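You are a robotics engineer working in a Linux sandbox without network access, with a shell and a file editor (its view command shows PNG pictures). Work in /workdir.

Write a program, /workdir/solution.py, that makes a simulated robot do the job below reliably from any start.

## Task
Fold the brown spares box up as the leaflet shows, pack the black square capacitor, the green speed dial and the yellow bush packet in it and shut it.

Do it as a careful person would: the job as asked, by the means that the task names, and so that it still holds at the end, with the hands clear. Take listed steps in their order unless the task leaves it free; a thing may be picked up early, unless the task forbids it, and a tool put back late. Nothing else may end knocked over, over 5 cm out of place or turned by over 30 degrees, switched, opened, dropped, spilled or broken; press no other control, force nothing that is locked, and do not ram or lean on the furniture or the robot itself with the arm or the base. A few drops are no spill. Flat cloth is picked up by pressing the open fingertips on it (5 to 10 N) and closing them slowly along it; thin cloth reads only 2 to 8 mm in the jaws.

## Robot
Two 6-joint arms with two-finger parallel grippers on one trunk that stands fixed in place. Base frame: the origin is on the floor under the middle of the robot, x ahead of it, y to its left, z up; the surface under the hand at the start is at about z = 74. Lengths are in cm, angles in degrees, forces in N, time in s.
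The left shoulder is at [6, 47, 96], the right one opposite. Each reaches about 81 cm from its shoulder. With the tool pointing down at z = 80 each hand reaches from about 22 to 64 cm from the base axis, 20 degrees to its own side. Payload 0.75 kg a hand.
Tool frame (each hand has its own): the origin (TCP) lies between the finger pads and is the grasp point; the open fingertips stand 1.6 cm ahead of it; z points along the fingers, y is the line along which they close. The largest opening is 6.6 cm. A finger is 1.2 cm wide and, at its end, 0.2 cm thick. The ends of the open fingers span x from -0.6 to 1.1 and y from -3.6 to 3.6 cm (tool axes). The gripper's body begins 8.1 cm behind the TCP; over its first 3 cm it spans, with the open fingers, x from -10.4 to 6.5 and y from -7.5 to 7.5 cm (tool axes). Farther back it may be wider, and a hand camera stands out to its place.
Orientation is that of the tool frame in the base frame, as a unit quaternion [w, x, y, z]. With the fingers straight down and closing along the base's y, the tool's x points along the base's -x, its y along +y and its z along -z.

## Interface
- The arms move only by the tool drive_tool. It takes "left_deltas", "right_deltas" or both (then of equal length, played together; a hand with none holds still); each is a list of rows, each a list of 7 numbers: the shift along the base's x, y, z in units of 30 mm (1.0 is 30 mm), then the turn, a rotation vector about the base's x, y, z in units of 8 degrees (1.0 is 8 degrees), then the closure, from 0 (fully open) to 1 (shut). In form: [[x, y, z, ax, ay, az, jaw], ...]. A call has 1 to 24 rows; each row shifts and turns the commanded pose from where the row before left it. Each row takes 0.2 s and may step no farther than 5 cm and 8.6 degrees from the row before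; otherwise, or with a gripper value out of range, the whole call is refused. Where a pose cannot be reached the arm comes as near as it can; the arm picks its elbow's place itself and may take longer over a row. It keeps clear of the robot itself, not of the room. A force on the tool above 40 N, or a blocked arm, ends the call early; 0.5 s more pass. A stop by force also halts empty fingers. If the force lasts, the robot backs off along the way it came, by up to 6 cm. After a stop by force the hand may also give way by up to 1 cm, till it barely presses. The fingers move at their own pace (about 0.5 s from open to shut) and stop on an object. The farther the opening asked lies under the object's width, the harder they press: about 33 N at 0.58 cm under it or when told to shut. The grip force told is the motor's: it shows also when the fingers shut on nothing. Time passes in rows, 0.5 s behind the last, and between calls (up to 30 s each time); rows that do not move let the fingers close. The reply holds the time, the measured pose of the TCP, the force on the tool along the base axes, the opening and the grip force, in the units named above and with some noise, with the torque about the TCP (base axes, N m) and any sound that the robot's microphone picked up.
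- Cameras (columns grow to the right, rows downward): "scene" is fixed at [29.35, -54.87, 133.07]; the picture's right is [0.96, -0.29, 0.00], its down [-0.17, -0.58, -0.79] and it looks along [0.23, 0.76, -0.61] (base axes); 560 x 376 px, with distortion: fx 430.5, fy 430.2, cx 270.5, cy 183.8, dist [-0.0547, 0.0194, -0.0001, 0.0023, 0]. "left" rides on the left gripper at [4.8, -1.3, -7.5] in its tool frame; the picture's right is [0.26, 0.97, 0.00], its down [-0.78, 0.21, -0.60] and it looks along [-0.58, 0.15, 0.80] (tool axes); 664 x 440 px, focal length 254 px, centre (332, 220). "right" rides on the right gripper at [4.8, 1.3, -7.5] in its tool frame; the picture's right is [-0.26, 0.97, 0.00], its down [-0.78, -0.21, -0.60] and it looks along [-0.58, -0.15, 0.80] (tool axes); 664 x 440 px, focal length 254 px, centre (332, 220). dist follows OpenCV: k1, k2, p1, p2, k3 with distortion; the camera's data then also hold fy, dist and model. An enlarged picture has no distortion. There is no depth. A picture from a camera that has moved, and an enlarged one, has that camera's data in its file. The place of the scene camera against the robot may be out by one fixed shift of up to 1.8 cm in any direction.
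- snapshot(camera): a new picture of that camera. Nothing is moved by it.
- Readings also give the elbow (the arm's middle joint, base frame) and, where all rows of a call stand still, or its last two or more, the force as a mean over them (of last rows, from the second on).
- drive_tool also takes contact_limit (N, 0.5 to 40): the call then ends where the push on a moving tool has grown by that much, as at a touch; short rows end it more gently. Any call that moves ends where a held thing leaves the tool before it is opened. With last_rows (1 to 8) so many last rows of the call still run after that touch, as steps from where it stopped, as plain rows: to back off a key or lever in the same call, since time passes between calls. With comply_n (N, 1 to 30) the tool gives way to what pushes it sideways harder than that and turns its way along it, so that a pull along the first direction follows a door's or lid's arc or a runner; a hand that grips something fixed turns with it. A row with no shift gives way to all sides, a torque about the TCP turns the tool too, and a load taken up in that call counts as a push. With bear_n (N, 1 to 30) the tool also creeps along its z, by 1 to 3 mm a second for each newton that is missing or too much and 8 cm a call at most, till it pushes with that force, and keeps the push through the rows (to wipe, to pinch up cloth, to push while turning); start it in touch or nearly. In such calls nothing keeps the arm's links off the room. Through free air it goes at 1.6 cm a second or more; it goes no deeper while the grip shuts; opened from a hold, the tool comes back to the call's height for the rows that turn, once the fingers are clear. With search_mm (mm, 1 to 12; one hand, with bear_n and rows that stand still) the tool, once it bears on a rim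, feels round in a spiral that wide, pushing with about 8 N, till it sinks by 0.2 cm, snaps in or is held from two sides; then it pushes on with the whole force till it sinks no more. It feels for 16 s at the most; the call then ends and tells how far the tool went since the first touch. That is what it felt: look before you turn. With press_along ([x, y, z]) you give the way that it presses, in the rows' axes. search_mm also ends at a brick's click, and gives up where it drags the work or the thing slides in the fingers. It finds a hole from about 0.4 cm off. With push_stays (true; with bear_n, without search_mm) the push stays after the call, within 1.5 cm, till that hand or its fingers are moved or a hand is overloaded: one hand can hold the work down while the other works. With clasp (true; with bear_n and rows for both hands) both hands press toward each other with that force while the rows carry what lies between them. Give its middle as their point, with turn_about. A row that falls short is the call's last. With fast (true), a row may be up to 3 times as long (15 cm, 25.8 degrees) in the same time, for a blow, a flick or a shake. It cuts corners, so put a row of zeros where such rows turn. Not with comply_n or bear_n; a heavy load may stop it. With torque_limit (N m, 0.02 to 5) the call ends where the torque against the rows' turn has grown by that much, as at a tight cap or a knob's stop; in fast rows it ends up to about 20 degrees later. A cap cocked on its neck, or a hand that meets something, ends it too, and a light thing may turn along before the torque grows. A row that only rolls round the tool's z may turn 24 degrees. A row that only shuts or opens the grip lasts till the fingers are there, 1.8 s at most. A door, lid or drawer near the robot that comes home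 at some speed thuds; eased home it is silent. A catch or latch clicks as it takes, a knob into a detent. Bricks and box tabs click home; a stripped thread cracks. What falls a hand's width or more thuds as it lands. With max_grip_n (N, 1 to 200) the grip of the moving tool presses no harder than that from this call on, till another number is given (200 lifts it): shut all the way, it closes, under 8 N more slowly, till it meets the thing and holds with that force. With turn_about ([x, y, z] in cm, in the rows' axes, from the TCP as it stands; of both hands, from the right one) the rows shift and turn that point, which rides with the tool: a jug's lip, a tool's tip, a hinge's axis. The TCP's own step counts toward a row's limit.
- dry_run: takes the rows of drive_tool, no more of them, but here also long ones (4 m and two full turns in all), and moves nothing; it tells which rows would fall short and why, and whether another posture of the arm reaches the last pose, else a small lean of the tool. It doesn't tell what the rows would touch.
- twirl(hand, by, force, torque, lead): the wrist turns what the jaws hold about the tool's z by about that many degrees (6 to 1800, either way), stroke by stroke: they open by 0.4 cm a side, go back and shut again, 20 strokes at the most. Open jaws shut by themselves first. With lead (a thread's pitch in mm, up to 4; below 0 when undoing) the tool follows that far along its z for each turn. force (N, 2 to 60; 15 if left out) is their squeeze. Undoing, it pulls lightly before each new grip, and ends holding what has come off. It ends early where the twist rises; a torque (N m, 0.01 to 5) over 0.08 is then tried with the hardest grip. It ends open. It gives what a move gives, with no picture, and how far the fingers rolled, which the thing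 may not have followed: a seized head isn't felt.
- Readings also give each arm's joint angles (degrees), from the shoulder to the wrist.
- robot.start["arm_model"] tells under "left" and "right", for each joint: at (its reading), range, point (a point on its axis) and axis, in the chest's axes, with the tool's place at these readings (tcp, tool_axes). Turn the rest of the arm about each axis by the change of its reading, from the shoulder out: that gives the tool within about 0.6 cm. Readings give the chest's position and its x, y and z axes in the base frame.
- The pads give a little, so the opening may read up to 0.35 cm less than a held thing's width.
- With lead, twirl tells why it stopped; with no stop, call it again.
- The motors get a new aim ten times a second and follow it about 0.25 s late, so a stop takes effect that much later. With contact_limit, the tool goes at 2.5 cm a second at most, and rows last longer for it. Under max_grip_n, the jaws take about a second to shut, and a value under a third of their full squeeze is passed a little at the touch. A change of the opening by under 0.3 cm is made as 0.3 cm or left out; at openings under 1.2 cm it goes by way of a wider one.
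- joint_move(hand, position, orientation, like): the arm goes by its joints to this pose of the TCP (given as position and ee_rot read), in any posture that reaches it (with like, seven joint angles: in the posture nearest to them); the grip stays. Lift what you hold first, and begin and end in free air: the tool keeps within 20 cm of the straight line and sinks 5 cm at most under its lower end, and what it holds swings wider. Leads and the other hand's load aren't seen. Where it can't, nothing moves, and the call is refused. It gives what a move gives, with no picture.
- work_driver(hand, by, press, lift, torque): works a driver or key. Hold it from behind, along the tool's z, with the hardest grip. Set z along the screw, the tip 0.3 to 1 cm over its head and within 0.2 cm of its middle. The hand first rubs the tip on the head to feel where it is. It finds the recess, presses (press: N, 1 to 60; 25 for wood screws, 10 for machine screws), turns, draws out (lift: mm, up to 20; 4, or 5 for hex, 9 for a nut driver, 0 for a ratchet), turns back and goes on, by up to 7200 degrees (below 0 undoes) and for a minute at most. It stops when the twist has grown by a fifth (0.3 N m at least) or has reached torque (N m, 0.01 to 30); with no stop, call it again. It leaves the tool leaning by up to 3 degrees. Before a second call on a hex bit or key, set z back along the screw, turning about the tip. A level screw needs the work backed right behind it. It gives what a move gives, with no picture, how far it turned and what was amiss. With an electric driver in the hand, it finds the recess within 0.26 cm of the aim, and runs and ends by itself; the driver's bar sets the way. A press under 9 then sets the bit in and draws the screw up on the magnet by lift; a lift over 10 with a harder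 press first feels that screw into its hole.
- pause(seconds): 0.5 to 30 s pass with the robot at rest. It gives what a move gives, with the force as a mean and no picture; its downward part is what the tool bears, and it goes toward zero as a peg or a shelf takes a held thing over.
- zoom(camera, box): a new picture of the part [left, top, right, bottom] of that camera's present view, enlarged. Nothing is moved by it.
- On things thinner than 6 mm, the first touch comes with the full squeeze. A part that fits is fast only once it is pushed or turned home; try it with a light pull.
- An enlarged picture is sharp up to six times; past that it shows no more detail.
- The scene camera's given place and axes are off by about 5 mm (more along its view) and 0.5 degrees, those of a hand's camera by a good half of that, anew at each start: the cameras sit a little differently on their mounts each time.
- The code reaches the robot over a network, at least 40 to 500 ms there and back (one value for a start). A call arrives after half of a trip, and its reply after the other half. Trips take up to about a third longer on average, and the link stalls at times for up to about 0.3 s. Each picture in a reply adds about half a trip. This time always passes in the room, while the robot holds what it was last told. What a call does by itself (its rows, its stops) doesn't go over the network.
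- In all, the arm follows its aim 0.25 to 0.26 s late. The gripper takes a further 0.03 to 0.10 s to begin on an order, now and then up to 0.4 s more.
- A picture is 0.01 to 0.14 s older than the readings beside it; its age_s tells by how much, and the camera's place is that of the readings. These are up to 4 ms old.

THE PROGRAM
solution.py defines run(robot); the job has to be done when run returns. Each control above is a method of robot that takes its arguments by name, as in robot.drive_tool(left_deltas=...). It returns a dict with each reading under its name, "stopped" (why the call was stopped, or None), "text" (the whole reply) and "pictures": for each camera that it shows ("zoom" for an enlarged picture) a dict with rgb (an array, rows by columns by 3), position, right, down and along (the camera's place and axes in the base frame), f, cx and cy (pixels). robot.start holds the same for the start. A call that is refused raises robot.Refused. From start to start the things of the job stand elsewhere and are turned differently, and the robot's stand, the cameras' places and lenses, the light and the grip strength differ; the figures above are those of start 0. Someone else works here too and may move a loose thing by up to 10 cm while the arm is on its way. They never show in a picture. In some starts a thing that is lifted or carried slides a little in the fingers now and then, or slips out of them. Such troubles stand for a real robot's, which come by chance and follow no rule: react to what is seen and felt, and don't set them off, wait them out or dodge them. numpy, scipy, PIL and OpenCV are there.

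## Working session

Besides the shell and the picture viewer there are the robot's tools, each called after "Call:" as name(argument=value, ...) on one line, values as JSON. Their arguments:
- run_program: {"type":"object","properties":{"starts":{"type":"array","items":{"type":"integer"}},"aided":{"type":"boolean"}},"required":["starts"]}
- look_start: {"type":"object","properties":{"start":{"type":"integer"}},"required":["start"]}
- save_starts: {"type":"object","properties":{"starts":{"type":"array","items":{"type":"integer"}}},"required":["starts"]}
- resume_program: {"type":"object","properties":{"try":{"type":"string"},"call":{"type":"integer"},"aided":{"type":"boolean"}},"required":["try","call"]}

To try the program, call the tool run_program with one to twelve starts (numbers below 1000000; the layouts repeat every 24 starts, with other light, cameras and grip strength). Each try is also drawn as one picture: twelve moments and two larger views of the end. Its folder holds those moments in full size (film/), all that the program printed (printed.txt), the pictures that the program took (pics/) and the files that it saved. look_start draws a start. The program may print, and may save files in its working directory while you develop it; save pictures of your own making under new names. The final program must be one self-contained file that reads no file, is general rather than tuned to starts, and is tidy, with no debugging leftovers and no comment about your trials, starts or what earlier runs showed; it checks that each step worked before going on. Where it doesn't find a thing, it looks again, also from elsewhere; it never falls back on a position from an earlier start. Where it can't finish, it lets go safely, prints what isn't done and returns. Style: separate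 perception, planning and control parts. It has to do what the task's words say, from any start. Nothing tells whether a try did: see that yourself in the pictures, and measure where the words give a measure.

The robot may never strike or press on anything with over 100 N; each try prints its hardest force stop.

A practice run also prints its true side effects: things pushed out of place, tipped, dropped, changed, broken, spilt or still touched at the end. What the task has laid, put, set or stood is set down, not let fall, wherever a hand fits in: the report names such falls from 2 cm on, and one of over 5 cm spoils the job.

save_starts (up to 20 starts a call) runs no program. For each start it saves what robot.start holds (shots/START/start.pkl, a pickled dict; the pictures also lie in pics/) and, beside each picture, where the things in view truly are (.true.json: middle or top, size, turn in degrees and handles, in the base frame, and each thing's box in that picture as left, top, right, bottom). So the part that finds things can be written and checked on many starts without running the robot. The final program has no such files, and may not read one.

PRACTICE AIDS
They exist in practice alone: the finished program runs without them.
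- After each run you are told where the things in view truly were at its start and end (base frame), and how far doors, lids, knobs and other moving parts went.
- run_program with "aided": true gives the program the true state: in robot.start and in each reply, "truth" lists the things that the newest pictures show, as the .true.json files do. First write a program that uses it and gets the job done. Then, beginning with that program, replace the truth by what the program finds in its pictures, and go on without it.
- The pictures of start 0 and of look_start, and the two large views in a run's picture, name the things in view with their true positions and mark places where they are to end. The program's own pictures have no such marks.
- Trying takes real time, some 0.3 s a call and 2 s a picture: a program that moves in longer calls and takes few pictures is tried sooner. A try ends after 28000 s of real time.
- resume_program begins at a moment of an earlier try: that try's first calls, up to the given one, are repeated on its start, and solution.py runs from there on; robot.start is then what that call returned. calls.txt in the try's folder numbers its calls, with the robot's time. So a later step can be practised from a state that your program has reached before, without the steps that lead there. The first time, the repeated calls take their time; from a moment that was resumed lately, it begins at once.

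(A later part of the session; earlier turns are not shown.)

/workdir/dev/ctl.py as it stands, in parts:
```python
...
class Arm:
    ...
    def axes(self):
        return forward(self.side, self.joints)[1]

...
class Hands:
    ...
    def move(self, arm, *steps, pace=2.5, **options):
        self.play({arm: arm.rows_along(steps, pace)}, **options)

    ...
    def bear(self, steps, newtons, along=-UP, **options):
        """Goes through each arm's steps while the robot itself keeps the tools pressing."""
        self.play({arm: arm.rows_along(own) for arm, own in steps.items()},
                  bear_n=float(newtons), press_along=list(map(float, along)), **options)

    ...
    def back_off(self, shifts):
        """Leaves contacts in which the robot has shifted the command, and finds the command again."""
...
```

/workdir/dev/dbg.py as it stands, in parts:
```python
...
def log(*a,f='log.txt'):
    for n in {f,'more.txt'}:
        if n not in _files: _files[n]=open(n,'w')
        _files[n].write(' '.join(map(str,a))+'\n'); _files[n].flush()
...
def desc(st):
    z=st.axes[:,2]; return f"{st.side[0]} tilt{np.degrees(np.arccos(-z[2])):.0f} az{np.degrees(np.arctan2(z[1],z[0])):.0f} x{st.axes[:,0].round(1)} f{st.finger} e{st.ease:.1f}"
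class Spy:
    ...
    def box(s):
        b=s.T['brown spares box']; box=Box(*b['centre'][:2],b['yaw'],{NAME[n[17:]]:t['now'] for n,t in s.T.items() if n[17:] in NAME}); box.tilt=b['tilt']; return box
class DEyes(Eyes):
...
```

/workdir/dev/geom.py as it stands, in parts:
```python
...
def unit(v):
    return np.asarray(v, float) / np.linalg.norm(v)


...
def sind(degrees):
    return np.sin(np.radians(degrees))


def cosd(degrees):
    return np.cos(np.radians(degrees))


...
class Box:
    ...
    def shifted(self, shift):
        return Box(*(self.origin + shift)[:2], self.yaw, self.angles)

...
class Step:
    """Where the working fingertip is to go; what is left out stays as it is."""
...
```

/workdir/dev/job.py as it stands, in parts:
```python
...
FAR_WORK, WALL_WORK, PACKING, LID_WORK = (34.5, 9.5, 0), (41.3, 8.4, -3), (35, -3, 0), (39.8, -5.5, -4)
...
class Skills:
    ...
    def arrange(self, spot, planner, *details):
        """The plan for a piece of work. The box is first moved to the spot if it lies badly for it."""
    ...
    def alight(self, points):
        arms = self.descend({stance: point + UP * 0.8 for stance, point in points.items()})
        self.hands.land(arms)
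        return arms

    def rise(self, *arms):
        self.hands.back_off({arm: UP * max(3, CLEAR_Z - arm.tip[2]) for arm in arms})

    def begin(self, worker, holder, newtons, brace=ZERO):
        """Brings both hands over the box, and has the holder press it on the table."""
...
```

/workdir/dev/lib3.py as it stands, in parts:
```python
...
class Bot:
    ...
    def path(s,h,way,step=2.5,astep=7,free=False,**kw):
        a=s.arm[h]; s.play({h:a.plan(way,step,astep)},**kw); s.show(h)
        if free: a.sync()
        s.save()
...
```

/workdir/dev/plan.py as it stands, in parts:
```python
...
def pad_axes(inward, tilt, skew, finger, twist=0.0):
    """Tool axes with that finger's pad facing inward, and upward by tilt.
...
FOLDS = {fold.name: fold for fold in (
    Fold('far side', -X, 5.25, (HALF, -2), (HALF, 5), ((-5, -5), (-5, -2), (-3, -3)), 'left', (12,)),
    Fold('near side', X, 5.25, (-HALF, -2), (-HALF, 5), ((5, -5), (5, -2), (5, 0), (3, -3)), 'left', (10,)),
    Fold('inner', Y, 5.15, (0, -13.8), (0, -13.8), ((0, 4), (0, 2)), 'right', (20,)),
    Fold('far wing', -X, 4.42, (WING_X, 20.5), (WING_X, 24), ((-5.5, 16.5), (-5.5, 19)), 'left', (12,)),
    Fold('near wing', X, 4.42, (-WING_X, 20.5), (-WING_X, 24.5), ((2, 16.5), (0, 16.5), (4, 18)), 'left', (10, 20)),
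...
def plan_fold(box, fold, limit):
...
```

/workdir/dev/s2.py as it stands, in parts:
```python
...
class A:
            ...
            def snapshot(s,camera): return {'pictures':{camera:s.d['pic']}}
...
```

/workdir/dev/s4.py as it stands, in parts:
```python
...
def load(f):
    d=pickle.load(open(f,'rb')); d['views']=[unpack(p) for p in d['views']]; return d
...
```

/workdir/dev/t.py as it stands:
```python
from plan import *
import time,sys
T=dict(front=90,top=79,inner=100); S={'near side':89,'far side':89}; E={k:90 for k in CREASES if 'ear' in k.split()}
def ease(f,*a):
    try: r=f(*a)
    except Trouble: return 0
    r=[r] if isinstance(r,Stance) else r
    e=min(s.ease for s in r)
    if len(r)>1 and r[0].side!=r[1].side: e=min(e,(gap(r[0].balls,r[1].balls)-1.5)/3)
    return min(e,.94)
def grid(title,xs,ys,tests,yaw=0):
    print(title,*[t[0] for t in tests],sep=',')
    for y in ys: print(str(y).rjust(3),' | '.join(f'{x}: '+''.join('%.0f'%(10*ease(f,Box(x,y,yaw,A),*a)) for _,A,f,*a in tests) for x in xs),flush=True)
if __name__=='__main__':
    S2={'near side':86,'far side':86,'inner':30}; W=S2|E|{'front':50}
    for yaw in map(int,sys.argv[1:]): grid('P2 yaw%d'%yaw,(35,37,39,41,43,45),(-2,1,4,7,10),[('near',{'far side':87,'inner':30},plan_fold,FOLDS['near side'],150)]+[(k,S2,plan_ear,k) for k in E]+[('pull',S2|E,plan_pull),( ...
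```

```bash
cd /workdir/dev; ./S 087_start97 130 | sed -n '/roll/,/far wing/p'; ./S 087_start103 130; ./S 087_start104 120 | sed -n '/far wing/,$p'
```

```text
> roll TXT 922.0 ['heard: click, click']
L 936s c567 q0.96/242 (41.0,7.6,1) front=90 top=80 inner=100 ffe=90 
> carry L 961s c580 q0.93/237 (34.7,-2.7,0) fs=90(+4) 
> pack black square capacitor   item black [61.5 15.1][ 0.6 -0.5 -0.2]
L 995s c602 q0.96/228 (34.7,-2.7,0) inner=100(-5) fs=90(+5) 
> pack black square capacitor   item black None
PRINT 998.2 While trying to pack the black square capacitor: it is not where it was
L 1010s c613 q0.94/228 (34.7,-2.7,0) inner=100(-5) fs=90(+4) 
> pack black square capacitor   item black None
PRINT 1013.8 While trying to pack the black square capacitor: it is not where it was
L 1026s c624 q0.94/229 (34.7,-2.7,0) inner=100(-6) fs=90(+5) 
> pack black square capacitor   item black None
PRINT 1029.4 While trying to pack the black square capacitor: it is not where it was
L 1041s c635 q0.96/229 (34.7,-2.7,0) inner=100(-6) fs=90(+5) 
> pack black square capacitor   item black None
PRINT 1044.8 While trying to pack the black square capacitor: it is not where it was
L 1057s c646 q0.96/229 (34.7,-2.7,0) inner=100(-6) fs=90(+5) 
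> pack black square capacitor   item black [56.4  9.5][-0.2 -0.4 -6.1]
L 1117s c679 q0.95/235 (34.7,-2.7,0) inner=100(-6) fs=90(+5) 
> pack green speed dial   item green [60.3  5.6][ -0.3  -0.3 -22. ]
  item green [60.5  5.4][-0.1 -0.4  2. ]
  item green [60.3  5.6][ -0.2  -0.3 -28. ]
L 1171s c712 q0.94/240 (34.7,-2.7,0) inner=100(-6) fs=90(+5) 
> pack yellow bush packet   item yellow [58.3 -7.6][-0.1  0.   0.2]
L 1219s c742 q0.96/224 (34.7,-2.7,0) inner=100(-7) ns=89(+5) fs=90(+4) 
> fold far wing 170 1 > carry [39.8 -5.5 -4. ] L 1243s c755 q0.91/209 (39.8,-5.7,-4) inner=100(-7) ns=89(+6) 
## runs/087_start103
offset [-0.9  0.1] [ 0.1 -0.2  0.2 -0.   2.3 -0.2] [-0.2  0.3  0.1  1.3  1.3 -2.8]
L 45s c25 q0.90/271 (39.0,8.9,38) 
> fold far side 152 10 > drag [34.5  9.5  0. ] L 90s c48 q0.97/262 (35.7,9.7,18) 
> drag [34.5  9.5  0. ] L 123s c67 q0.98/257 (34.5,9.6,2) 
L 245s c136 q0.98/257 (34.7,10.4,5) fs=86 ffe=-12 fbe=-12 
> fold inner L 302s c174 q0.98/261 (35.0,10.6,7) inner=29(-3) 
> fold near side 152 10 > drag [41.3  8.4 -3. ] L 344s c195 q0.98/266 (41.5,8.6,0) 
L 440s c243 q0.97/278 (41.9,8.8,0) inner=29(-4) ns=92(+5) nfe=-32(+32) nbe=-32(+32) MISS
> fold_ear far front ear 140 > drag [41.3  8.4 -3. ] L 479s c264 q0.98/290 (41.6,8.5,-1) inner=29(-5) ns=92(+5) nfe=-32(+32) nbe=-32(+32) MISS
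L 540s c296 q0.98/281 (41.5,8.5,-1) inner=29(-5) ns=92(+5) nfe=-32(+32) nbe=-32(+32) fs=76 ffe=82 MISS
> fold_ear near front ear 132 L 600s c329 q0.97/270 (41.9,8.5,-1) inner=29(-5) ns=82(+5) nfe=90(-3) nbe=-32(+32) MISS
> fold_ear far back ear 133 L 656s c360 q0.96/287 (41.9,8.5,-1) inner=29(-5) ns=82(+4) nbe=-32(+32) fbe=93 MISS
> fold_ear near back ear 131 L 713s c391 q0.98/276 (41.9,8.4,-1) inner=29(-6) ns=82(+5) nbe=90(+3) 
> nudge far side 97 L 751s c415 q0.97/274 (41.7,8.8,0) inner=29(-6) ns=82(+5) fs=87 
> pull L 824s c453 q0.98/246 (41.9,8.6,0) front=46(+4) inner=29(-8) ns=82(+5) fs=84 
> nudge far side 97 L 869s c479 q0.98/255 (41.8,9.1,1) inner=29(-7) ns=82(+4) fs=87 
> nudge near side 97 L 912s c506 q0.98/258 (42.1,9.3,1) inner=29(-7) ns=92(+4) 
> roll TXT 999.0 ['heard: click, click']
L 1016s c564 q0.97/244 (42.2,8.5,2) front=90 top=81 inner=98 ns=91(+4) ffe=90 
> carry L 1042s c577 q0.96/237 (34.7,-2.9,1) ns=91(+4) 
> pack black square capacitor   item black [58.8 18.8][ 0.9 -0.1  0.2]
L 1092s c605 q0.96/241 (34.7,-2.9,1) ns=91(+4) 
> pack green speed dial   item green [60.8 -8. ][-0.1  0.2 15. ]
  item green [60.8 -8. ][-0.   0.2 -3. ]
  item green [60.8 -8. ][-0.1  0.2 21. ]
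L 1145s c639 q0.96/240 (34.8,-2.8,1) inner=98(-4) ns=91(+4) 
> pack yellow bush packet   item yellow [55.8 24.8][0.2 0.1 1.1]
L 1190s c666 q0.96/243 (34.8,-2.8,1) ns=91(+4) 
> fold far wing 170 1 > carry [39.8 -5.5 -4. ] L 1216s c679 q0.95/220 (39.4,-5.6,-2) front=90(+4) ns=91(+11) MISS
L 1327s c747 q0.95/245 (40.6,-4.6,1) front=90(+5) inner=98(-4) ns=91(+5) fw=97(+10) MISS
> fold near wing 170 1 L 1415s c794 q0.91/260 (41.8,-4.3,1) front=90(+5) inner=99(-4) ns=91(+5) nw=97 fw=97(+10) MISS
> fold flap 128 L 1485s c838 q0.89/286 (41.7,-3.8,0) front=90(+6) flap=74(+4) ns=91(+9) nbe=89 fbe=92 fw=97(+9) 
> lift_lid L 1557s c870 q0.95/243 (41.9,-3.3,0) front=90(+8) back=23 flap=72(+6) ns=91(+5) nbe=89 fbe=92(+3) fw=97(+9) 
> shut > press_lid L 1673s c932 q0.90/184 (40.4,-4.9,1) front=90(+9) back=88 lid=95(-8) flap=85 fs=90 fbe=90(+6) fw=97(+9) 
> press_lid L 1708s c945 q0.87/185 (40.5,-4.8,1) front=90(+9) back=88 lid=94(-3) flap=86 fbe=90(+6) fw=97(+9) 
END 1707.6
> fold far wing 170 1 > carry [39.8 -5.5 -4. ] L 1055s c708 q0.98/232 (39.3,-5.5,-3)[ 0.5 -0.1  0.1] 
L 1165s c789 q0.89/230 (41.0,-4.2,3) fw=0(+6) 
> fold far wing 170 1 > carry [39.8 -5.5 -4. ] L 1185s c804 q0.91/229 (39.1,-4.9,-4) fw=0(+6) 
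L 1284s c872 q0.93/232 (40.4,-4.2,0)[ 0.5 -0.1  0.7] fw=96(+4) 
> fold near wing 170 1 L 1390s c941 q0.92/237 (40.5,-3.9,-2)[ 0.5 -0.   0.5] nw=95 
> fold flap 128 L 1485s c1016 q0.93/253 (40.7,-3.1,-2)[0.5 0.1 0.3] flap=0 nbe=90(+6) fbe=92(+4) fw=96(+5) 
> fold flap 128 L 1578s c1088 q0.95/237 (40.7,-2.4,-2)[ 0.6  0.1 -0. ] flap=0 nbe=90(+6) fbe=92(+3) fw=96(+5) 
> fold flap 128 L 1670s c1155 q0.96/244 (41.0,-1.3,-3)[0.5 0.  0.3] flap=1 nbe=90(+3) fbe=92(+3) fw=96(+5) 
> fold flap 128 > carry [39.8 -5.5 -4. ] L 1689s c1168 q0.97/250 (39.2,-5.3,-3)[ 0.5 -0.   0.3] 
L 1752s c1214 q0.94/250 (39.3,-4.8,-3)[ 0.5  0.  -0.1] flap=69 nbe=90 fbe=92(+4) 
> lift_lid L 1804s c1243 q0.90/210 (39.5,-4.4,-4) back=22 nbe=90 fbe=92(+3) 
> shut > press_lid L 1906s c1307 q0.87/187 (38.7,-6.4,-1) back=88 lid=94(-8) flap=86(+4) fs=90 fbe=90(+6) fw=96(+4) 
END 1905.5
```

```bash
cd /workdir/runs; awk '/STEP 15/{f=1} /STEP 16/{exit} f&&(/ b2 /||/b12/||/ b3 /&&/l\[/||/^travel l.*f-?1 .* r tilt/||/^PRINT/||/^>/){print}' 087_start104/more.txt | cut -c1-100 | sed 's/ w6.6//; s/^ *\([0-9]*\) [0-9.]* /\1 /' | awk 'NR<=26||/^>|travel/||NR>72' | head -70; cd ../dev; python s21.py '087*' | grep flap
```

```text
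> fold flap 128
travel l tilt28 az-65 x[-1.  -0.3 -0.1] f1 e1.4 r tilt30 az61 x[-0.2  0.9  0.4] f0 e1.0
959 l[-1 34.4 0.1] F[-1 1 2.] w6.5 b3 box=(40.6,-4.1,-2)
960 l[-1 34.4 -0 ] F[-3 1 6.] w6.4 b3 
961 l[-1 34.4 -0 ] F[-4 1 6.] w6.4 b3 
962 l[-1 34.4 -0 ] F[-6 6 10.] w6.5 b2 
963 l[-1.1 33.6 0.1] F[-2 3 0.] w6.5 b2 
964 l[-0.6 33.6 0 ] F[-3 7 4.] w6.5 b2 
965 l[-0.6 33.5 0 ] F[-8 12 10.] b2 
966 l[-0.6 33.5 0.5] F[ 5 9 -3.] b12 flap=6
967 l[-2.3 30.3 1 ] F[-0 0 -2.] w6.5 b12 flap=0
979 l[-1.1 34.1 0 ] F[-2 1 2.] w6.5 b3 
980 l[-1 34 -0.] F[-1 1 6.] w6.4 b3 
981 l[-1 34 -0.] F[-4 5 9.] w6.5 b2 
982 l[-1.1 33.5 0 ] F[-4 4 0.] w6.5 b2 
983 l[-0.8 33.5 0 ] F[-8 10 7.] b2 
984 l[-0.9 33.5 0.3] F[ 3 10 -4.] b12 flap=4
985 l[-2 30.7 1.1] F[ 1 -0 -2.] w6.5 b12 flap=0
995 l[-1.1 34.7 0.1] F[ 1 -0 2.] w6.5 b3 
996 l[-1.1 34.8 -0 ] F[-2 -0 6.] w6.4 b3 
997 l[-1.1 34.8 -0 ] F[-2 0 5.] w6.4 b3 
998 l[-1.1 34.7 -0 ] F[-8 5 11.] w6.5 b2 
999 l[-1 33.6 0.1] F[-2 1 1.] w6.5 b2 
1000 l[-0.9 33.5 0 ] F[-6 6 7.] w6.5 b2 
1001 l[-1 33.4 0.2] F[ 3 8 -4.] b12 flap=3
1002 l[-1 33.4 0.7] F[ 1 11 -3.] b12 flap=7
> fold flap 128
travel l tilt28 az-65 x[-1.  -0.3 -0.1] f1 e1.4 r tilt34 az62 x[-0.3  0.9  0.4] f0 e0.8
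> fold flap 128
travel l tilt28 az-65 x[-1.  -0.3 -0.1] f1 e1.4 r tilt38 az45 x[0.6 0.6 0.6] f0 e0.8
1139 l[-1.3 34.1 -0 ] F[-2 1 2.] w6.5 b2 
1140 l[-1.3 34 -0 ] F[-8 8 12.] w6.5 b2 
1141 l[-1.2 32.4 0.6] F[ 0 -0 -2.] w6.5 b12 flap=1
> fold flap 128
> carry [39.8 -5.5 -4. ]
travel l tilt28 az-66 x[-1.  -0.3 -0.1] f1 e1.4 r tilt34 az76 x[0.2 0.8 0.6] f0 e1.1
1185 l[-0.9 34.4 0.1] F[-2 0 3.] w6.5 b3 
1186 l[-0.9 34.4 -0 ] F[-4 1 6.] w6.4 b3 
1187 l[-0.9 34.4 -0 ] F[-4 1 6.] w6.4 b3 
1188 l[-0.9 33.8 0.1] F[-2 1 1.] w6.5 b2 box=(39.4,-5.4,-3)
1189 l[-0.9 33.5 0 ] F[-9 6 11.] w6.5 b2 
1190 l[-0.9 33.5 0 ] F[-2 6 2.] w6.5 b2 
1191 l[-0.8 33.5 0 ] F[-5 11 4.] b2 
1192 l[-0.8 33.4 0.7] F[ 2 9 -4.] b12 flap=9
1193 l[-0.8 33.4 1 ] F[ 0 13 -4.] b12 flap=14
1194 l[-0.8 33.1 1.8] F[-4 16 0.] b12 flap=24 box=(39.4,-5.4,-4)
1195 l[-0.8 32.4 2.9] F[-6 16 4.] b12 flap=41
1196 l[-0.8 30.5 4.3] F[-1 8 8.] w6.5 b12 flap=72
flap a0 n4 P14 lat-8>-2 max77 | a0 n3 P9 lat-8>1 max57 | a0 n3 P11 lat-7>3 max71 | a0 n4 P12 lat-8>5 max6 | a0 n3 P10 lat-8>3 max4 | a0 n3 P6 lat-6>3 max7 | a0 n4 P9 lat-3>1 max1 | a0 n3 P8 lat-7>3 max6 | a0 n3 P8 lat-8>1 max0 | a0 n4 P11 lat-7>3 max5 | a0 n2 P8 lat-8>0 max1 | a1 n4 P11 lat-5>2 max72 | a0 n4 P9 lat-5>1 max10 | a3 n5 P13 lat-7>4 max49 | a0 n3 P9 lat-8>3 max62 | a0 n4 P13 lat-7>4 max72 | a0 n3 P9 lat-9>-4 max70 | a0 n4 P9 lat-5>-3 max12 | a4 n5 P11 lat-8>0 max56 | a0 n3 P10 lat-7>-2 max62 | a0 n4 P10 lat-3>5 max20 | a5 n4 P15 lat-8>-0 max74
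```

```bash
cd /workdir/runs; awk '/STEP 10/{f=1} /STEP 11/{exit} f{print}' 087_start97/more.txt | cut -c1-150 | sed -n '12,48p'; cat ../dev/s22.py
```

```text
  573 950.3 l[-13.5 -7.6  3 ] F[-1 7 4.] w0.2  top=79 box=(35.8,-2.1,1) black=(25.0,17.5,0.9)t0 green=(24.9,7.8,0.9)t0 yellow=(22.5,-5.7,0.9)t0
  574 952.5 l[-14.7 -8.1  2.6] F[-1 3 2.] w3.0  box=(34.7,-2.4,0) black=(25.8,18.2,0.9)t0 green=(25.9,8.5,0.9)t0 yellow=(23.7,-5.0,0.9)t0
  575 954.6 l[-8.8 2.5 8.5] F[-0 -0 -2.] w3.0  
travel l tilt28 az-119 x[-0.9  0.3  0.1] f0 e4.2 r tilt22 az83 x[-0.9 -0.3 -0.2] f0 e5.0
  576 958.8 l[ 0.7 16.7 29.6] F[ 4 -3 1.] w6.6 r[-7.7 -7.8 28.8] F[-2 -3 -2.] w6.6  
L 961s c580 q0.93/237 (34.7,-2.7,0) fs=90(+4) 
  item black [60.6 15.2][-0.3 -0.4  3.2]
  item green [60.4  5.6][-0.1 -0.2  2. ]
  item yellow [58.2 -7.8][-0.2 -0.2  0.6]
> pack black square capacitor
travel l tilt22 az7 x[-0.9 -0.1 -0.4] f0 e1.0 r tilt10 az30 x[-0.9 -0.5 -0.2] f0 e4.0
  581 964.4 l[22.4 17.6 9.8] F[-4 3 1.] w6.6 r[ -2.1 -27.1 25.5] F[3 2 1.] w6.6  
  item black [61.5 15.1][ 0.6 -0.5 -0.2]
  583 966.0 l[22.5 17.6 9.8] F[-3 4 0.] w5.5  
  584 967.7 l[27.3 18.1 1.9] F[ 0 -0 0.] w5.5  
  585 968.6 l[27.4 18  0.9] F[-5 4 1.] w5.5  
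  586 970.4 l[27.5 17.9 -0.1] F[-10  5  6.] w5.5 b3 
  587 972.1 l[27.5 17.9 -0.1] F[-5 3 6.] w5.5 b3 
  588 973.4 l[27.2 18.1 0.3] F[ 7 -5 -3.] w5.5  
  589 974.8 l[27.1 18.1 1.7] F[ 8 -3 -2.] w5.5  
  590 975.7 l[27.6 17.7 1.2] F[-5 4 1.] w5.5  
  591 976.6 l[27.3 17.7 0.3] F[ 5 -3 -1.] w5.5  
  592 980.0 l[27.3 17.7 0.1] F[ 6 -4 -0.] w3.0  black=(25.7,18.1,1.0)t0
  593 982.6 l[27.4 17.6 9.1] F[ 1 0 -2.] w3.0  black=(25.9,18.1,10.0)t1
travel l tilt22 az-114 x[ 0.4  0.8 -0.4] f0 e0.8
TXT 985.7 ['stopped in row 8 (left hand): the held thing left the tool; the commanded pose is now the measured one']
  594 985.7 l[16.2 8.4 8.5] F[ 3 -3 1.] w0.0  black=(22.0,12.9,1.5)t90
G 986s c595 q0.51/12 (34.7,-2.7,0) fs=90(+4) 
  596 988.2 l[16.1 8.3 8.4] F[ 3 -4 -0.] w1.5  
  597 989.8 l[16  8.4 10.8] F[ 1 -1 -2.] w1.5  
travel l tilt28 az-119 x[-0.9  0.3  0.1] f0 e4.2 r tilt22 az83 x[-0.9 -0.3 -0.2] f0 e5.0
  598 992.1 l[ 1 16.6 30.3] F[ 3 -3 1.] w6.6 r[-7.7 -7.4 28.5] F[-3 -3 -0.] w6.6  
L 995s c602 q0.96/228 (34.7,-2.7,0) inner=100(-5) fs=90(+5) 
  item black [56.9 10. ][ 0.3  0.1 -2.3]
  item green [60.4  5.8][-0.2 -0.  -4. ]
  item yellow [58.2 -7.7][-0.2 -0.   0.2]
> pack black square capacitor
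from s4 import *
def one(f):
    d=load(f); it=d['item']; t=d['T'][it.name]; c=vec(*t['centre'][:2],74)+d['offset']-(turn(UP,t['yaw'])@X*0.4 if it.colour=='black' else 0)
    e=find_item(d['views'],it,d['est'],it.place,12)
    return f[14:-15]+':'+f[-8:-4],it.colour,None if e is None else np.r_[(e.place-c)[:2],(e.yaw-t['yaw']+90)%180-90]
if __name__=='__main__':
    R=Pool(2).map(one,sorted(glob.glob(f'/workdir/runs/{sys.argv[1]}/close/*.pkl'))); print(len(R))
    for r in R:
        if r[2] is None or abs(r[2][:2]).max()>1 or abs(r[2][2])>15: print(*r)
```

```bash
cd /workdir/dev; ls ../runs/087_start97/close; cat s4.py; python - <<'E'
import pickle,cv2,numpy as np,glob
fs=sorted(glob.glob('/workdir/runs/087_start97/close/*.pkl'))
ims=[cv2.imdecode(pickle.load(open(f,'rb'))['views'][0]['png'],1)[...,::-1] for f in (fs[0],fs[1])]
cv2.imwrite('m.png',np.hstack(ims))
E
```

```text
0582.pkl
0604.pkl
0615.pkl
0626.pkl
0637.pkl
0648.pkl
0681.pkl
0683.pkl
0685.pkl
0714.pkl
from s2 import *
import glob,os
from multiprocessing import Pool
short=lambda k:''.join(w[0] for w in k.split()) if ' ' in k else k
def unpack(p):
    a=A(); a.side,a.joints,a.error,a.opening=p['side'],p['joints'],np.zeros(6),p['opening']
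    v=View(dict(rgb=cv2.imdecode(p['png'],1),f=p['f'],cx=p['c'][0],cy=p['c'][1],position=p['eye'],along=p['axes'][:,2],down=p['axes'][:,1]),a,np.zeros(6)); v.tell_card(p['hue']); return v
def load(f):
    d=pickle.load(open(f,'rb')); d['views']=[unpack(p) for p in d['views']]; return d
def files(pat,kind='look'):
    return [f for f in sorted(glob.glob(f'/workdir/runs/{pat}/views/*.pkl')) if pickle.load(open(f,'rb'))['kind']==kind]
def at(run,call):
    return min(glob.glob(f'/workdir/runs/{run}*/views/*.pkl'),key=lambda f:abs(int(f[-8:-4])-call))
def picture(v,boxes,half=(165,110),S=2):
    c=v.project(boxes[0].at(0,-2,2))[0]; x0,y0=int(np.clip(c[0]-half[0],0,664-2*half[0])),int(np.clip(c[1]-half[1],0,440-2*half[1]))
    im=cv2.resize(v.rgb,None,fx=S,fy=S,interpolation=cv2.INTER_CUBIC)
    for b,col in zip(boxes,((0,255,0),(255,0,0))):
        for p in Sight(v,Shape(b)).pixels: cv2.circle(im,tuple(np.int32((p+0.5)*S)),1,col,-1)
    return im[y0*S:(y0+2*half[1])*S,x0*S:(x0+2*half[0])*S]
if __name__=='__main__':
    ims=[]
    for a in sys.argv[1:]:
        d=load(at(*[f(x) for f,x in zip((str,int),a.split(':'))])); t=d['truth']
        fit=Fit(d['views'],t,doubts_of(t,1,2,0.01),FINE)
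        ims+=[picture(v,[fit.box]) for v in fit.views]
    save(ims,2)
```

View /workdir/dev/m.png

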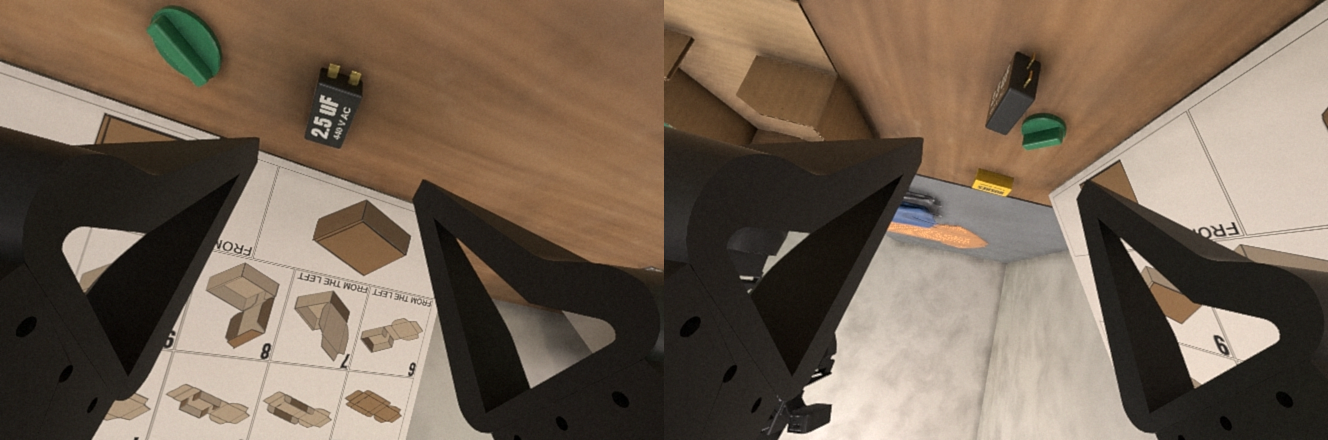

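```bash
cd /workdir/dev; python s21.py '08[4567]*' | python -c "
import sys,re,collections
for l in sys.stdin:
    name=l.split(' a')[0]; T=collections.defaultdict(lambda:[0,0])
    for a,n,P,m in re.findall(r'a(-?\d+) n(\d+) P(-?\d+) lat\S+ max(\d+)',l):
        k=(int(a)>1,int(P)//2*2); T[k][0]+=int(m)>40; T[k][1]+=1
    print(name,*[f'{\"*\"*k[0]}P{k[1]}:{v[0]}/{v[1]}' for k,v in sorted(T.items())])
"; cd ../runs; awk '/STEP 13/{f=1} /STEP 14/{exit} f&&(/ b2 /||/b12/||/^travel l.*f-?1 .* r tilt/||/^PRINT/||/^>/){print}' 087_start104/more.txt | cut -c1-100 | sed 's/ w6.[456]//; s/^ *\([0-9]*\) [0-9.]* /\1 /' | head -50
```

```text
far side P10:0/2 P12:0/17 P14:0/15 P16:0/6 *P10:3/3 *P12:12/12 *P14:16/16 *P16:7/7 *P18:2/2
inner P10:0/1 P12:13/18 P14:7/13 P16:9/10 P18:1/1 *P14:0/1
near side P12:15/20 P14:12/14 P16:5/6 P18:1/1 *P12:4/4 *P14:2/2 *P16:1/1
far wing P8:0/1 P12:0/11 P14:0/10 P16:2/20 *P10:1/1 *P12:5/5 *P14:10/10 *P16:17/17 *P18:1/1 *P20:1/1
near wing P8:1/2 P10:0/2 P12:7/15 P14:10/18 P16:7/12 P18:1/2 *P12:4/4 *P14:5/5 *P16:1/1
flap P6:0/1 P8:13/25 P10:6/13 P12:8/14 P14:4/8 P16:1/3 P18:0/3 *P4:1/1 *P6:1/1 *P10:1/1 *P12:1/1 *P14:1/1
> fold far wing 170 1
> carry [39.8 -5.5 -4. ]
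travel l tilt27 az-118 x[-0.3  0.9 -0.3] f1 e1.5 r tilt30 az46 x[0.6 0.6 0.5] f0 e1.3
730 l[13.2 20.4 0.1] F[ 8 -4 2.] b2 
731 l[12.9 20.5 0.1] F[ 9 -4 5.] b2 
732 l[12.4 20.6 0.1] F[ 9 -3 4.] b2 
733 l[12.1 20.6 0.1] F[15 -3 3.] b2 
734 l[11.8 21.3 0.1] F[15 -2 -2.] b12 box=(39.9,-5.7,-2)
735 l[11.7 21.5 0.7] F[16 -1 -4.] b12 fw=8 box=(40.0,-5.6,-1)
736 l[11.6 21.5 1.2] F[16 1 -4.] b12 fw=14
737 l[ 7.9 17.9 1.3] F[ 6 -2 -2.] b12 fw=0 box=(40.1,-5.6,-1)
749 l[12.8 20.7 0.1] F[ 8 -3 0.] b2 
750 l[12.5 20.8 0.1] F[ 7 -1 3.] b2 
751 l[12.3 20.9 0.1] F[ 9 -3 4.] b2 
752 l[12.2 20.9 0.1] F[6 1 1.] b2 
753 l[12.2 20.9 0.1] F[13 2 3.] b2 
754 l[11.9 21.4 0.1] F[13 3 -2.] b12 fw=1 box=(40.4,-5.4,1)
755 l[11.9 21.4 0.4] F[18 3 -3.] b12 fw=3 box=(40.4,-5.3,1)
756 l[11.9 21.4 0.7] F[15 3 -3.] b12 fw=8
757 l[ 7.3 16.3 1.1] F[ 4 -2 -3.] b12 fw=0 box=(40.5,-5.3,1)
769 l[13.1 20.7 0.1] F[ 9 -3 2.] b2 
770 l[12.8 20.8 0.1] F[ 8 -2 3.] b2 
771 l[12.4 20.8 0.1] F[ 9 -3 5.] b2 
772 l[12.2 20.9 0.1] F[13 -4 2.] b2 
773 l[12 21.3 0.4] F[15 -2 -2.] b12 fw=3 box=(40.7,-5.1,2)
774 l[11.9 21.4 0.9] F[14 0 -4.] b12 fw=10 box=(40.9,-5.1,2)
775 l[ 8.9 18.5 1.3] F[ 3 -4 -2.] b12 fw=0 box=(41.0,-5.0,3)
> fold far wing 170 1
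> carry [39.8 -5.5 -4. ]
travel l tilt27 az-119 x[-0.3  0.9 -0.3] f1 e1.5 r tilt30 az47 x[0.6 0.6 0.5] f0 e1.3
822 l[13 20.5 0.1] F[ 8 -3 3.] b2 
823 l[12.7 20.6 0.1] F[ 9 -2 2.] b2 
824 l[12.3 20.7 0.1] F[ 9 -2 4.] b2 
825 l[12.1 20.8 0.1] F[15 -4 3.] b2 box=(39.3,-5.4,-4)
826 l[11.9 21.4 0.3] F[16 -1 -3.] b12 fw=3 box=(39.7,-5.2,-3)
827 l[11.8 21.5 0.8] F[15 -1 -3.] b12 fw=9 box=(39.7,-5.1,-2)
828 l[11.7 21.6 1.3] F[15 1 -5.] b12 fw=16 box=(39.8,-5.1,-2)
829 l[ 8.1 17.8 1.4] F[ 5 -3 -2.] b12 fw=2
841 l[12.9 20.7 0.1] F[ 7 -3 1.] b2 
842 l[12.5 20.8 0.1] F[ 9 -3 3.] b2 
843 l[12.2 20.9 0.1] F[10 -3 4.] b2 
844 l[12.2 20.9 0.1] F[13 -4 3.] b2 
845 l[11.9 21.5 0.1] F[15 -2 -2.] b12 box=(40.2,-4.9,0)
846 l[11.8 21.6 0.7] F[15 -1 -3.] b12 fw=10 box=(40.3,-4.8,0)
847 l[11.7 21.7 1.2] F[16 0 -3.] b12 fw=16 box=(40.4,-4.8,0)
848 l[11.5 21.7 1.7] F[15 2 -4.] b12 fw=23
849 l[11.1 21.3 2.5] F[14 4 -1.] b12 fw=37
850 l[ 9.1 19.8 2.6] F[10 3 2.] b12 fw=65
```

```bash
cd /workdir/dev; cat > e16.py <<'E'
from dbg import *
class E(DJob):
    def truth(s):
        s.spy.snapshot(camera='scene') if 'brown spares box' not in s.spy.live else 0
        return s.spy.box().shifted(s.offset)
    def test(s,fold,stance,preload=10,newtons=12,first=0.7,rows=4,lead=5,dwell=0,cap=13):
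        hands=s.hands; inward=s.box.axes@fold.inward
        arm,=s.alight({stance:s.box.at(*fold.pry_at)-inward*(fold.width+1.2)})
        start,along=arm.tip,np.cross(UP,inward)
        onward=lambda shift:arm.target+shift-along*0.6*((arm.tip-start)@along)
        past=lambda:(arm.tip-start)@inward>2.3
        for count in range(6):
            before=arm.tip; hands.bear({arm:[Step(onward(inward*0.7),rows=3)]},2)
            if count and (arm.tip-before)@inward<0.25 or past(): break
        for _ in range(3):
            missing=preload+arm.force@inward
            if missing<2 or past(): break
            hands.bear({arm:[Step(push=arm.push+inward*missing*0.8,rows=4)]},2)
        floor,angle,A=arm.tip[2],0,[]
        if dwell and not past(): hands.bear({arm:[Step(rows=dwell)]},newtons,unit(inward-UP*0.3))
        for k in range(0 if past() else 12):
            to,before=inward*cosd(angle)-UP*sind(angle),arm.tip
            hands.bear({arm:[Step(onward((inward*sind(angle+lead)+UP*cosd(angle+lead))*first),rows=rows)]},newtons,to)
            angle=np.degrees(np.arcsin(np.clip((arm.tip[2]-floor)/fold.width,0,1))); A.append(s.spy.box().angles[fold.name])
            if A[-1]>=cap or (arm.tip-before)@to>1.2: break
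        hands.back_off({arm:-inward*4+UP}); hands.move(arm,Step(vec(*arm.tip[:2],TABLE_Z+3)))
        return f"{max(A+[0]):.0f}"+('!' if A and A[-1]>=cap else '')
    def go(s,name,variants,reps):
        fold=FOLDS[name]
        worker,holder=s.arrange(LID_WORK,plan_fold,fold,128); _,held=s.begin(worker,holder,23,-6*s.box.axes@fold.inward)
        inward=s.box.axes@fold.inward
        skew=min(SKEWS,key=lambda k:np.abs(pad_axes(inward,fold.tilts[0],k,worker.finger,15)-worker.axes).sum()); log('skew',skew,desc(worker))
        out={}
        for r in range(reps):
            for v in variants:
                k=dict(v); t=s.truth(); s.box=Box(*t.origin[:2],t.yaw,s.box.angles); inward=s.box.axes@fold.inward
                ax=pad_axes(inward,k.pop('tilt',fold.tilts[0]),np.sign(skew)*k.pop('skew',abs(skew)),worker.finger,k.pop('twist',15))
                worker.steps=[replace(x,axes=ax) for x in worker.steps]
                try: o=s.test(fold,worker,**k)
                except Trouble as e: o='T'; log(e); s.rise(s.arms[worker.side])
                rest=s.spy.box().angles[name]; out.setdefault(str(v),[]).append(o+(f'/{rest:.1f}' if rest>0.4 else ''))
                if rest>2.5: break
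            if rest>2.5: break
        for k,v in out.items(): log('R',k,*v)
        log(s.truth().origin,s.truth().yaw)
E
cat > ../solution.py <<'E'
import sys; sys.path.insert(0,'/workdir/dev')
from e16 import *
def run(robot):
    E(robot).go('flap',[{},dict(first=0.3,rows=2),dict(newtons=16,preload=14),dict(dwell=4),dict(tilt=12),dict(tilt=40),dict(twist=0),dict(twist=30),dict(skew=24),dict(lead=25)],3)
E
```

```text
(no output)
```

Call:
resume_program(try="087_start104", call=941, aided=true)

```text
start 104: the program ran to its end; ended at 1497 s after 88 calls; force stops 0; side effects: parcel lid is still touched; picture: runs/088_start104/film.png
truly, at the start (base frame, cm): brown spares box middle [44.5, 16.8, 74.1], turned -15.0 degrees; black square capacitor middle [68.1, 24.9, 74.9], turned -136.0 degrees; brown spares box inside top [44.5, 17.0, 74.3], turned -15.0 degrees; green speed dial middle [56.9, -9.8, 74.9], turned 122.0 degrees; yellow bush packet middle [62.9, 12.2, 74.9], turned 49.0 degrees; brown spares box inner wall middle [40.1, 0.7, 74.1], turned to -0.0 degrees (shut 90.0, open 0.0); brown spares box wall top middle [40.9, 3.5, 74.1], turned to -0.0 degrees (shut 90.0, open 0.0); brown spares box front wall middle [41.6, 6.4, 74.1], turned to -0.0 degrees (shut 90.0, open 0.0); brown spares box left front ear middle [31.2, 9.3, 74.1], turned to -0.0 degrees (shut 90.0, open 0.0); brown spares box left back ear middle [36.9, 30.0, 74.1], turned to 0.0 degrees (shut 90.0, open 0.0); brown spares box right front ear middle [52.1, 3.6, 74.1], turned to -0.0 degrees (shut 90.0, open 0.0); brown spares box back wall middle [47.3, 27.3, 74.1], turned to -0.0 degrees (shut 90.0, open 0.0); brown spares box left side middle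 [34.0, 19.7, 74.1], turned to -0.0 degrees (shut 90.0, open 0.0); brown spares box left lid wing middle [40.7, 40.1, 74.1], turned to 0.0 degrees (shut 90.0, open 0.0); brown spares box lid middle [50.0, 37.2, 74.1], turned to 0.0 degrees (shut 90.0, open 0.0); long spacer middle [41.8, 51.5, 78.6], turned 90.0 degrees
truly, at the end (base frame, cm): brown spares box middle [40.6, -3.8, 74.2], turned -2.0 degrees; yellow bush packet middle [42.9, -5.9, 75.2], turned 53.0 degrees; brown spares box lid flap middle [41.8, 27.2, 74.3], turned to 4.9 degrees (shut 90.0, open 0.0); brown spares box back wall middle [41.0, 7.0, 74.1], turned to -0.0 degrees (shut 90.0, open 0.0); brown spares box lid middle [41.4, 17.3, 74.1], turned to 0.1 degrees (shut 90.0, open 0.0); brown spares box left lid wing middle [33.9, 18.0, 76.2], turned to 95.0 degrees (shut 90.0, open 0.0); brown spares box left back ear middle [35.7, 4.2, 76.8], turned to 90.0 degrees (shut 90.0, open 0.0); brown spares box right back ear middle [46.1, 3.7, 76.9], turned to 92.1 degrees (shut 90.0, open 0.0); brown spares box right lid wing middle [48.9, 17.4, 76.2], turned to 95.9 degrees (shut 90.0, open 0.0); brown spares box left side middle [32.4, -3.4, 76.8], turned to 90.8 degrees (shut 90.0, open 0.0); brown spares box right side middle [48.8, -4.1, 76.8], turned to 88.7 degrees (shut 90.0, open 0.0); long spacer middle [41.7, 51.5, 78.6], turned 90.0 degrees; brass thumb nut middle [36.7, 51.5, 75.5], turned 90.0 degrees; brown spares box inner wall middle [40.3, -11.2, 77.0], turned to 99.1 degrees (shut 90.0, open 0.0); brown spares box wall top middle [40.2, -11.6, 79.5], turned to 80.0 degrees (shut 90.0, open 0.0); long spacer middle [41.7, 56.5, 78.6], turned 90.0 degrees
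truly, parts that move: brown spares box inner wall turns from 90 (shut) to 0 (open) degrees: -0 at the start, -0 to 132.7 on the way, 99.1 at the end; brown spares box wall top turns from 90 (shut) to 0 (open) degrees: -0 at the start, -1.4 to 80.4 on the way, 80 at the end; brown spares box front wall turns from 90 (shut) to 0 (open) degrees: -0 at the start, -0 to 90.5 on the way, 89.6 at the end; brown spares box left front ear turns from 90 (shut) to 0 (open) degrees: -0 at the start, -58.8 to 150.5 on the way, 89.6 at the end; brown spares box left back ear turns from 90 (shut) to 0 (open) degrees: 0 at the start, -58.8 to 156.3 on the way, 90 at the end; brown spares box right front ear turns from 90 (shut) to 0 (open) degrees: -0 at the start, -27.5 to 145 on the way, 89.6 at the end; brown spares box back wall turns from 90 (shut) to 0 (open) degrees: -0 at the start, -1.4 to 0.1 on the way, -0 at the end; brown spares box left side turns from 90 (shut) to 0 (open) degrees: -0 at the start, -0 to 154.8 on the way, 90.8 at the end
```

```bash
cd /workdir; cat runs/088_start104/log.txt | cut -c1-160; grep ' b12\| b2 \| b16' runs/088_start104/more.txt | cut -c1-90 | sed 's/ w6.[456]//'
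```

```text
start 1390.4 [42.09, 12.9, 105.15]
resumed 087_start104/ck/1390.4.pkl step 14
skew 12 l tilt28 az-65 x[-1.  -0.3 -0.1] f1 e1.4
R {} 7
R {'first': 0.3, 'rows': 2} 9
R {'newtons': 16, 'preload': 14} 13
R {'dwell': 4} 7/0.5
R {'tilt': 12} 22!/4.9
[40.6 -3.1 74. ] -2.0
  963 1416.5 l[-1.1 33.7 0 ] F[-2 1 1.] b2 
  964 1417.7 l[-1 33.6 -0 ] F[-9 7 12.] b2 
  965 1419.0 l[-1 33.6 -0 ] F[-1 5 5.] b2 box=(40.6,-3.9,-2)
  966 1420.4 l[-0.9 33.4 0 ] F[-6 12 7.] b2 
  967 1421.8 l[-1 33.4 0.6] F[ 4 8 -4.] b12 flap=7
  968 1423.2 l[-2.3 30.3 1.2] F[ 0 -0 -2.] b12 flap=0
  978 1434.8 l[-1.1 34.3 -0 ] F[-5 5 10.] b2 
  979 1436.0 l[-1.3 33.4 0.1] F[-2 2 0.] b2 
  980 1437.2 l[-0.9 33.3 -0 ] F[-5 7 5.] b2 
  981 1438.6 l[-0.9 33.3 -0 ] F[-4 10 6.] b2 
  982 1439.5 l[-0.9 33.3 0.2] F[ 5 7 -3.] b12 flap=3
  983 1440.5 l[-0.9 33.3 0.4] F[ 4 9 -4.] b12 flap=5
  984 1441.5 l[-0.9 33.2 0.7] F[ 5 11 -3.] b12 flap=9
  985 1442.5 l[-2.4 30.3 1.1] F[ 1 -2 -2.] b12 flap=0
  993 1452.6 l[-0.9 33.9 -0 ] F[-5 3 6.] b2 
  994 1453.7 l[-0.9 33.9 0 ] F[-5 6 9.] b2 
  995 1455.1 l[-1.1 33.3 0.1] F[-2 8 -0.] b2 
  996 1456.5 l[-0.9 33.3 0 ] F[-3 17 7.] b2 
  997 1457.9 l[-1 33.3 0.5] F[ 4 13 -4.] b16 flap=6
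  998 1459.3 l[-1 33.2 1.1] F[ 4 17 -2.] b16 flap=13
  999 1460.7 l[-3.1 29.1 1.7] F[ 0 -1 -2.] b16 flap=0
  1007 1469.2 l[-0.9 33.7 0 ] F[-7 6 11.] b2 
  1008 1470.3 l[-0.6 33.4 0.2] F[-2 3 2.] b2 
  1009 1471.6 l[-0.4 33.3 0 ] F[-8 9 10.] b2 
  1010 1473.0 l[-0.4 33.3 0 ] F[-9 12 12.] b12 
  1011 1474.4 l[-0.5 33.3 0.2] F[ 3 9 -3.] b12 flap=2
  1012 1475.8 l[-0.6 33.2 0.6] F[ 2 11 -3.] b12 flap=7
  1013 1477.2 l[-1.1 30  1.7] F[ 1 0 -2.] b12 flap=0
  1021 1486.7 l[-1.2 33.9 0 ] F[-2 2 1.] b2 
  1022 1487.8 l[-1.2 33.9 -0 ] F[-7 6 10.] b2 
  1023 1489.2 l[-1.2 33.4 0 ] F[-0 5 1.] b2 flap=1
  1024 1490.6 l[-1.2 33.3 -0 ] F[-3 10 6.] b2 flap=0
  1025 1492.0 l[-1.2 33.3 0.5] F[ 3 9 -3.] b12 flap=6
  1026 1493.4 l[-1.2 33.3 0.9] F[-0 12 -4.] b12 flap=12
  1027 1494.8 l[-1.2 33.1 1.6] F[-3 15 -1.] b12 flap=22
```

```bash
cd /workdir/dev; sed -i 's/cap=13/cap=9/; s/rest>2.5/rest>1.6/g' e16.py; cat > ../solution.py <<'E'
import sys; sys.path.insert(0,'/workdir/dev')
from e16 import *
def run(robot):
    E(robot).go('flap',[dict(tilt=12),dict(tilt=4),dict(twist=0),dict(twist=30),dict(skew=24),dict(skew=4),{},dict(tilt=18)],3)
E
```

```text
(no output)
```

Call:
resume_program(try="087_start104", call=941, aided=true)

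```text
start 104: the program ran to its end; ended at 1558 s after 130 calls; force stops 0; side effects: parcel lid is still touched; picture: runs/089_start104/film.png
truly, at the start (base frame, cm): brown spares box middle [44.5, 16.8, 74.1], turned -15.0 degrees; black square capacitor middle [68.1, 24.9, 74.9], turned -136.0 degrees; brown spares box inside top [44.5, 17.0, 74.3], turned -15.0 degrees; green speed dial middle [56.9, -9.8, 74.9], turned 122.0 degrees; yellow bush packet middle [62.9, 12.2, 74.9], turned 49.0 degrees; brown spares box inner wall middle [40.1, 0.7, 74.1], turned to -0.0 degrees (shut 90.0, open 0.0); brown spares box wall top middle [40.9, 3.5, 74.1], turned to -0.0 degrees (shut 90.0, open 0.0); brown spares box front wall middle [41.6, 6.4, 74.1], turned to -0.0 degrees (shut 90.0, open 0.0); brown spares box left front ear middle [31.2, 9.3, 74.1], turned to -0.0 degrees (shut 90.0, open 0.0); brown spares box left back ear middle [36.9, 30.0, 74.1], turned to 0.0 degrees (shut 90.0, open 0.0); brown spares box right front ear middle [52.1, 3.6, 74.1], turned to -0.0 degrees (shut 90.0, open 0.0); brown spares box back wall middle [47.3, 27.3, 74.1], turned to -0.0 degrees (shut 90.0, open 0.0); brown spares box left side middle [34.0, 19.7, 74.1], turned to -0.0 degrees (shut 90.0, open 0.0); brown spares box left lid wing middle [40.7, 40.1, 74.1], turned to 0.0 degrees (shut 90.0, open 0.0); brown spares box lid middle [50.0, 37.2, 74.1], turned to 0.0 degrees (shut 90.0, open 0.0); long spacer middle [41.8, 51.5, 78.6], turned 90.0 degrees
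truly, at the end (base frame, cm): brown spares box middle [40.2, -4.0, 74.2], turned -4.0 degrees; yellow bush packet middle [42.5, -6.2, 75.2], turned 51.0 degrees; brown spares box back wall middle [41.0, 6.7, 74.1], turned to -0.0 degrees (shut 90.0, open 0.0); brown spares box lid flap middle [42.4, 26.8, 74.2], turned to 1.7 degrees (shut 90.0, open 0.0); brown spares box lid middle [41.7, 17.0, 74.1], turned to 0.1 degrees (shut 90.0, open 0.0); brown spares box left lid wing middle [34.2, 17.9, 76.2], turned to 95.0 degrees (shut 90.0, open 0.0); brown spares box left back ear middle [35.6, 4.1, 76.8], turned to 90.0 degrees (shut 90.0, open 0.0); brown spares box right back ear middle [46.0, 3.3, 76.9], turned to 92.1 degrees (shut 90.0, open 0.0); brown spares box right lid wing middle [49.2, 16.8, 76.2], turned to 95.8 degrees (shut 90.0, open 0.0); brown spares box left side middle [32.1, -3.5, 76.8], turned to 90.8 degrees (shut 90.0, open 0.0); brown spares box right side middle [48.4, -4.6, 76.8], turned to 88.7 degrees (shut 90.0, open 0.0); long spacer middle [41.7, 51.5, 78.6], turned 90.0 degrees; brown spares box inner wall middle [39.6, -11.5, 77.0], turned to 99.1 degrees (shut 90.0, open 0.0); brass thumb nut middle [36.7, 51.5, 75.5], turned 90.0 degrees; brown spares box wall top middle [39.6, -11.9, 79.5], turned to 80.0 degrees (shut 90.0, open 0.0); long spacer middle [41.7, 56.5, 78.6], turned 90.0 degrees
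truly, parts that move: brown spares box inner wall turns from 90 (shut) to 0 (open) degrees: -0 at the start, -0 to 99.1 on the way, 99.1 at the end; brown spares box wall top turns from 90 (shut) to 0 (open) degrees: -0 at the start, -0 to 80 on the way, 80 at the end; brown spares box front wall turns from 90 (shut) to 0 (open) degrees: -0 at the start, -0 to 89.6 on the way, 89.6 at the end; brown spares box left front ear turns from 90 (shut) to 0 (open) degrees: -0 at the start, -0 to -0 on the way, -0 at the end; brown spares box left back ear turns from 90 (shut) to 0 (open) degrees: 0 at the start, 0 to 90 on the way, 90 at the end; brown spares box right front ear turns from 90 (shut) to 0 (open) degrees: -0 at the start, -0 to -0 on the way, -0 at the end; brown spares box back wall turns from 90 (shut) to 0 (open) degrees: -0 at the start, -0 to -0 on the way, -0 at the end; brown spares box left side turns from 90 (shut) to 0 (open) degrees: -0 at the start, -0 to 90.8 on the way, 90.8 at the end
```

```bash
cd /workdir; cat runs/089_start104/log.txt | cut -c1-160
```

```text
start 1390.4 [42.09, 12.9, 105.15]
resumed 087_start104/ck/1390.4.pkl step 14
skew 12 l tilt28 az-65 x[-1.  -0.3 -0.1] f1 e1.4
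R {'tilt': 12} 10! 7/1.7
R {'tilt': 4} 10!
R {'twist': 0} 12!
R {'twist': 30} 0
R {'skew': 24} 6
R {'skew': 4} 9!
R {} 7
R {'tilt': 18} 15!
[40.2 -3.3 74. ] -4.0
```

```bash
cd /workdir/dev; cat > t12.py <<'E'
from t import *
A=T|S|E|{'far wing':96,'near wing':96}
F=FOLDS['flap']
for yaw in (-7,-2,2): grid('yaw%d'%yaw,(38.5,40,42),(-6,-4,-2),[(str(t),A,plan_fold,replace(F,tilts=(t,)),128) for t in (10,14,18,25)],yaw)
from dbg import desc
for t in (10,14,18): print([desc(s) for s in plan_fold(Box(40.6,-4,-2,A),replace(F,tilts=(t,)),128)])
E
python t12.py
```

```text
yaw-7,10,14,18,25
 -6 38.5: 9999 | 40: 8999 | 42: 9999
 -4 38.5: 8999 | 40: 8888 | 42: 7777
 -2 38.5: 8888 | 40: 6666 | 42: 4444
yaw-2,10,14,18,25
 -6 38.5: 9999 | 40: 9999 | 42: 9999
 -4 38.5: 9999 | 40: 9999 | 42: 8888
 -2 38.5: 8888 | 40: 8888 | 42: 6666
yaw2,10,14,18,25
 -6 38.5: 9999 | 40: 9999 | 42: 9999
 -4 38.5: 9999 | 40: 9999 | 42: 9999
 -2 38.5: 9999 | 40: 8888 | 42: 7777
['l tilt26 az-161 x[-0.9  0.3  0.3] f1 e1.5', 'r tilt30 az62 x[-0.3  0.9  0.4] f0 e1.0']
['l tilt28 az-153 x[-0.9  0.4  0.3] f1 e1.4', 'r tilt30 az62 x[-0.3  0.9  0.4] f0 e1.0']
['l tilt22 az-127 x[-0.9  0.3  0.1] f1 e1.5', 'r tilt30 az62 x[-0.3  0.9  0.4] f0 e1.0']
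```

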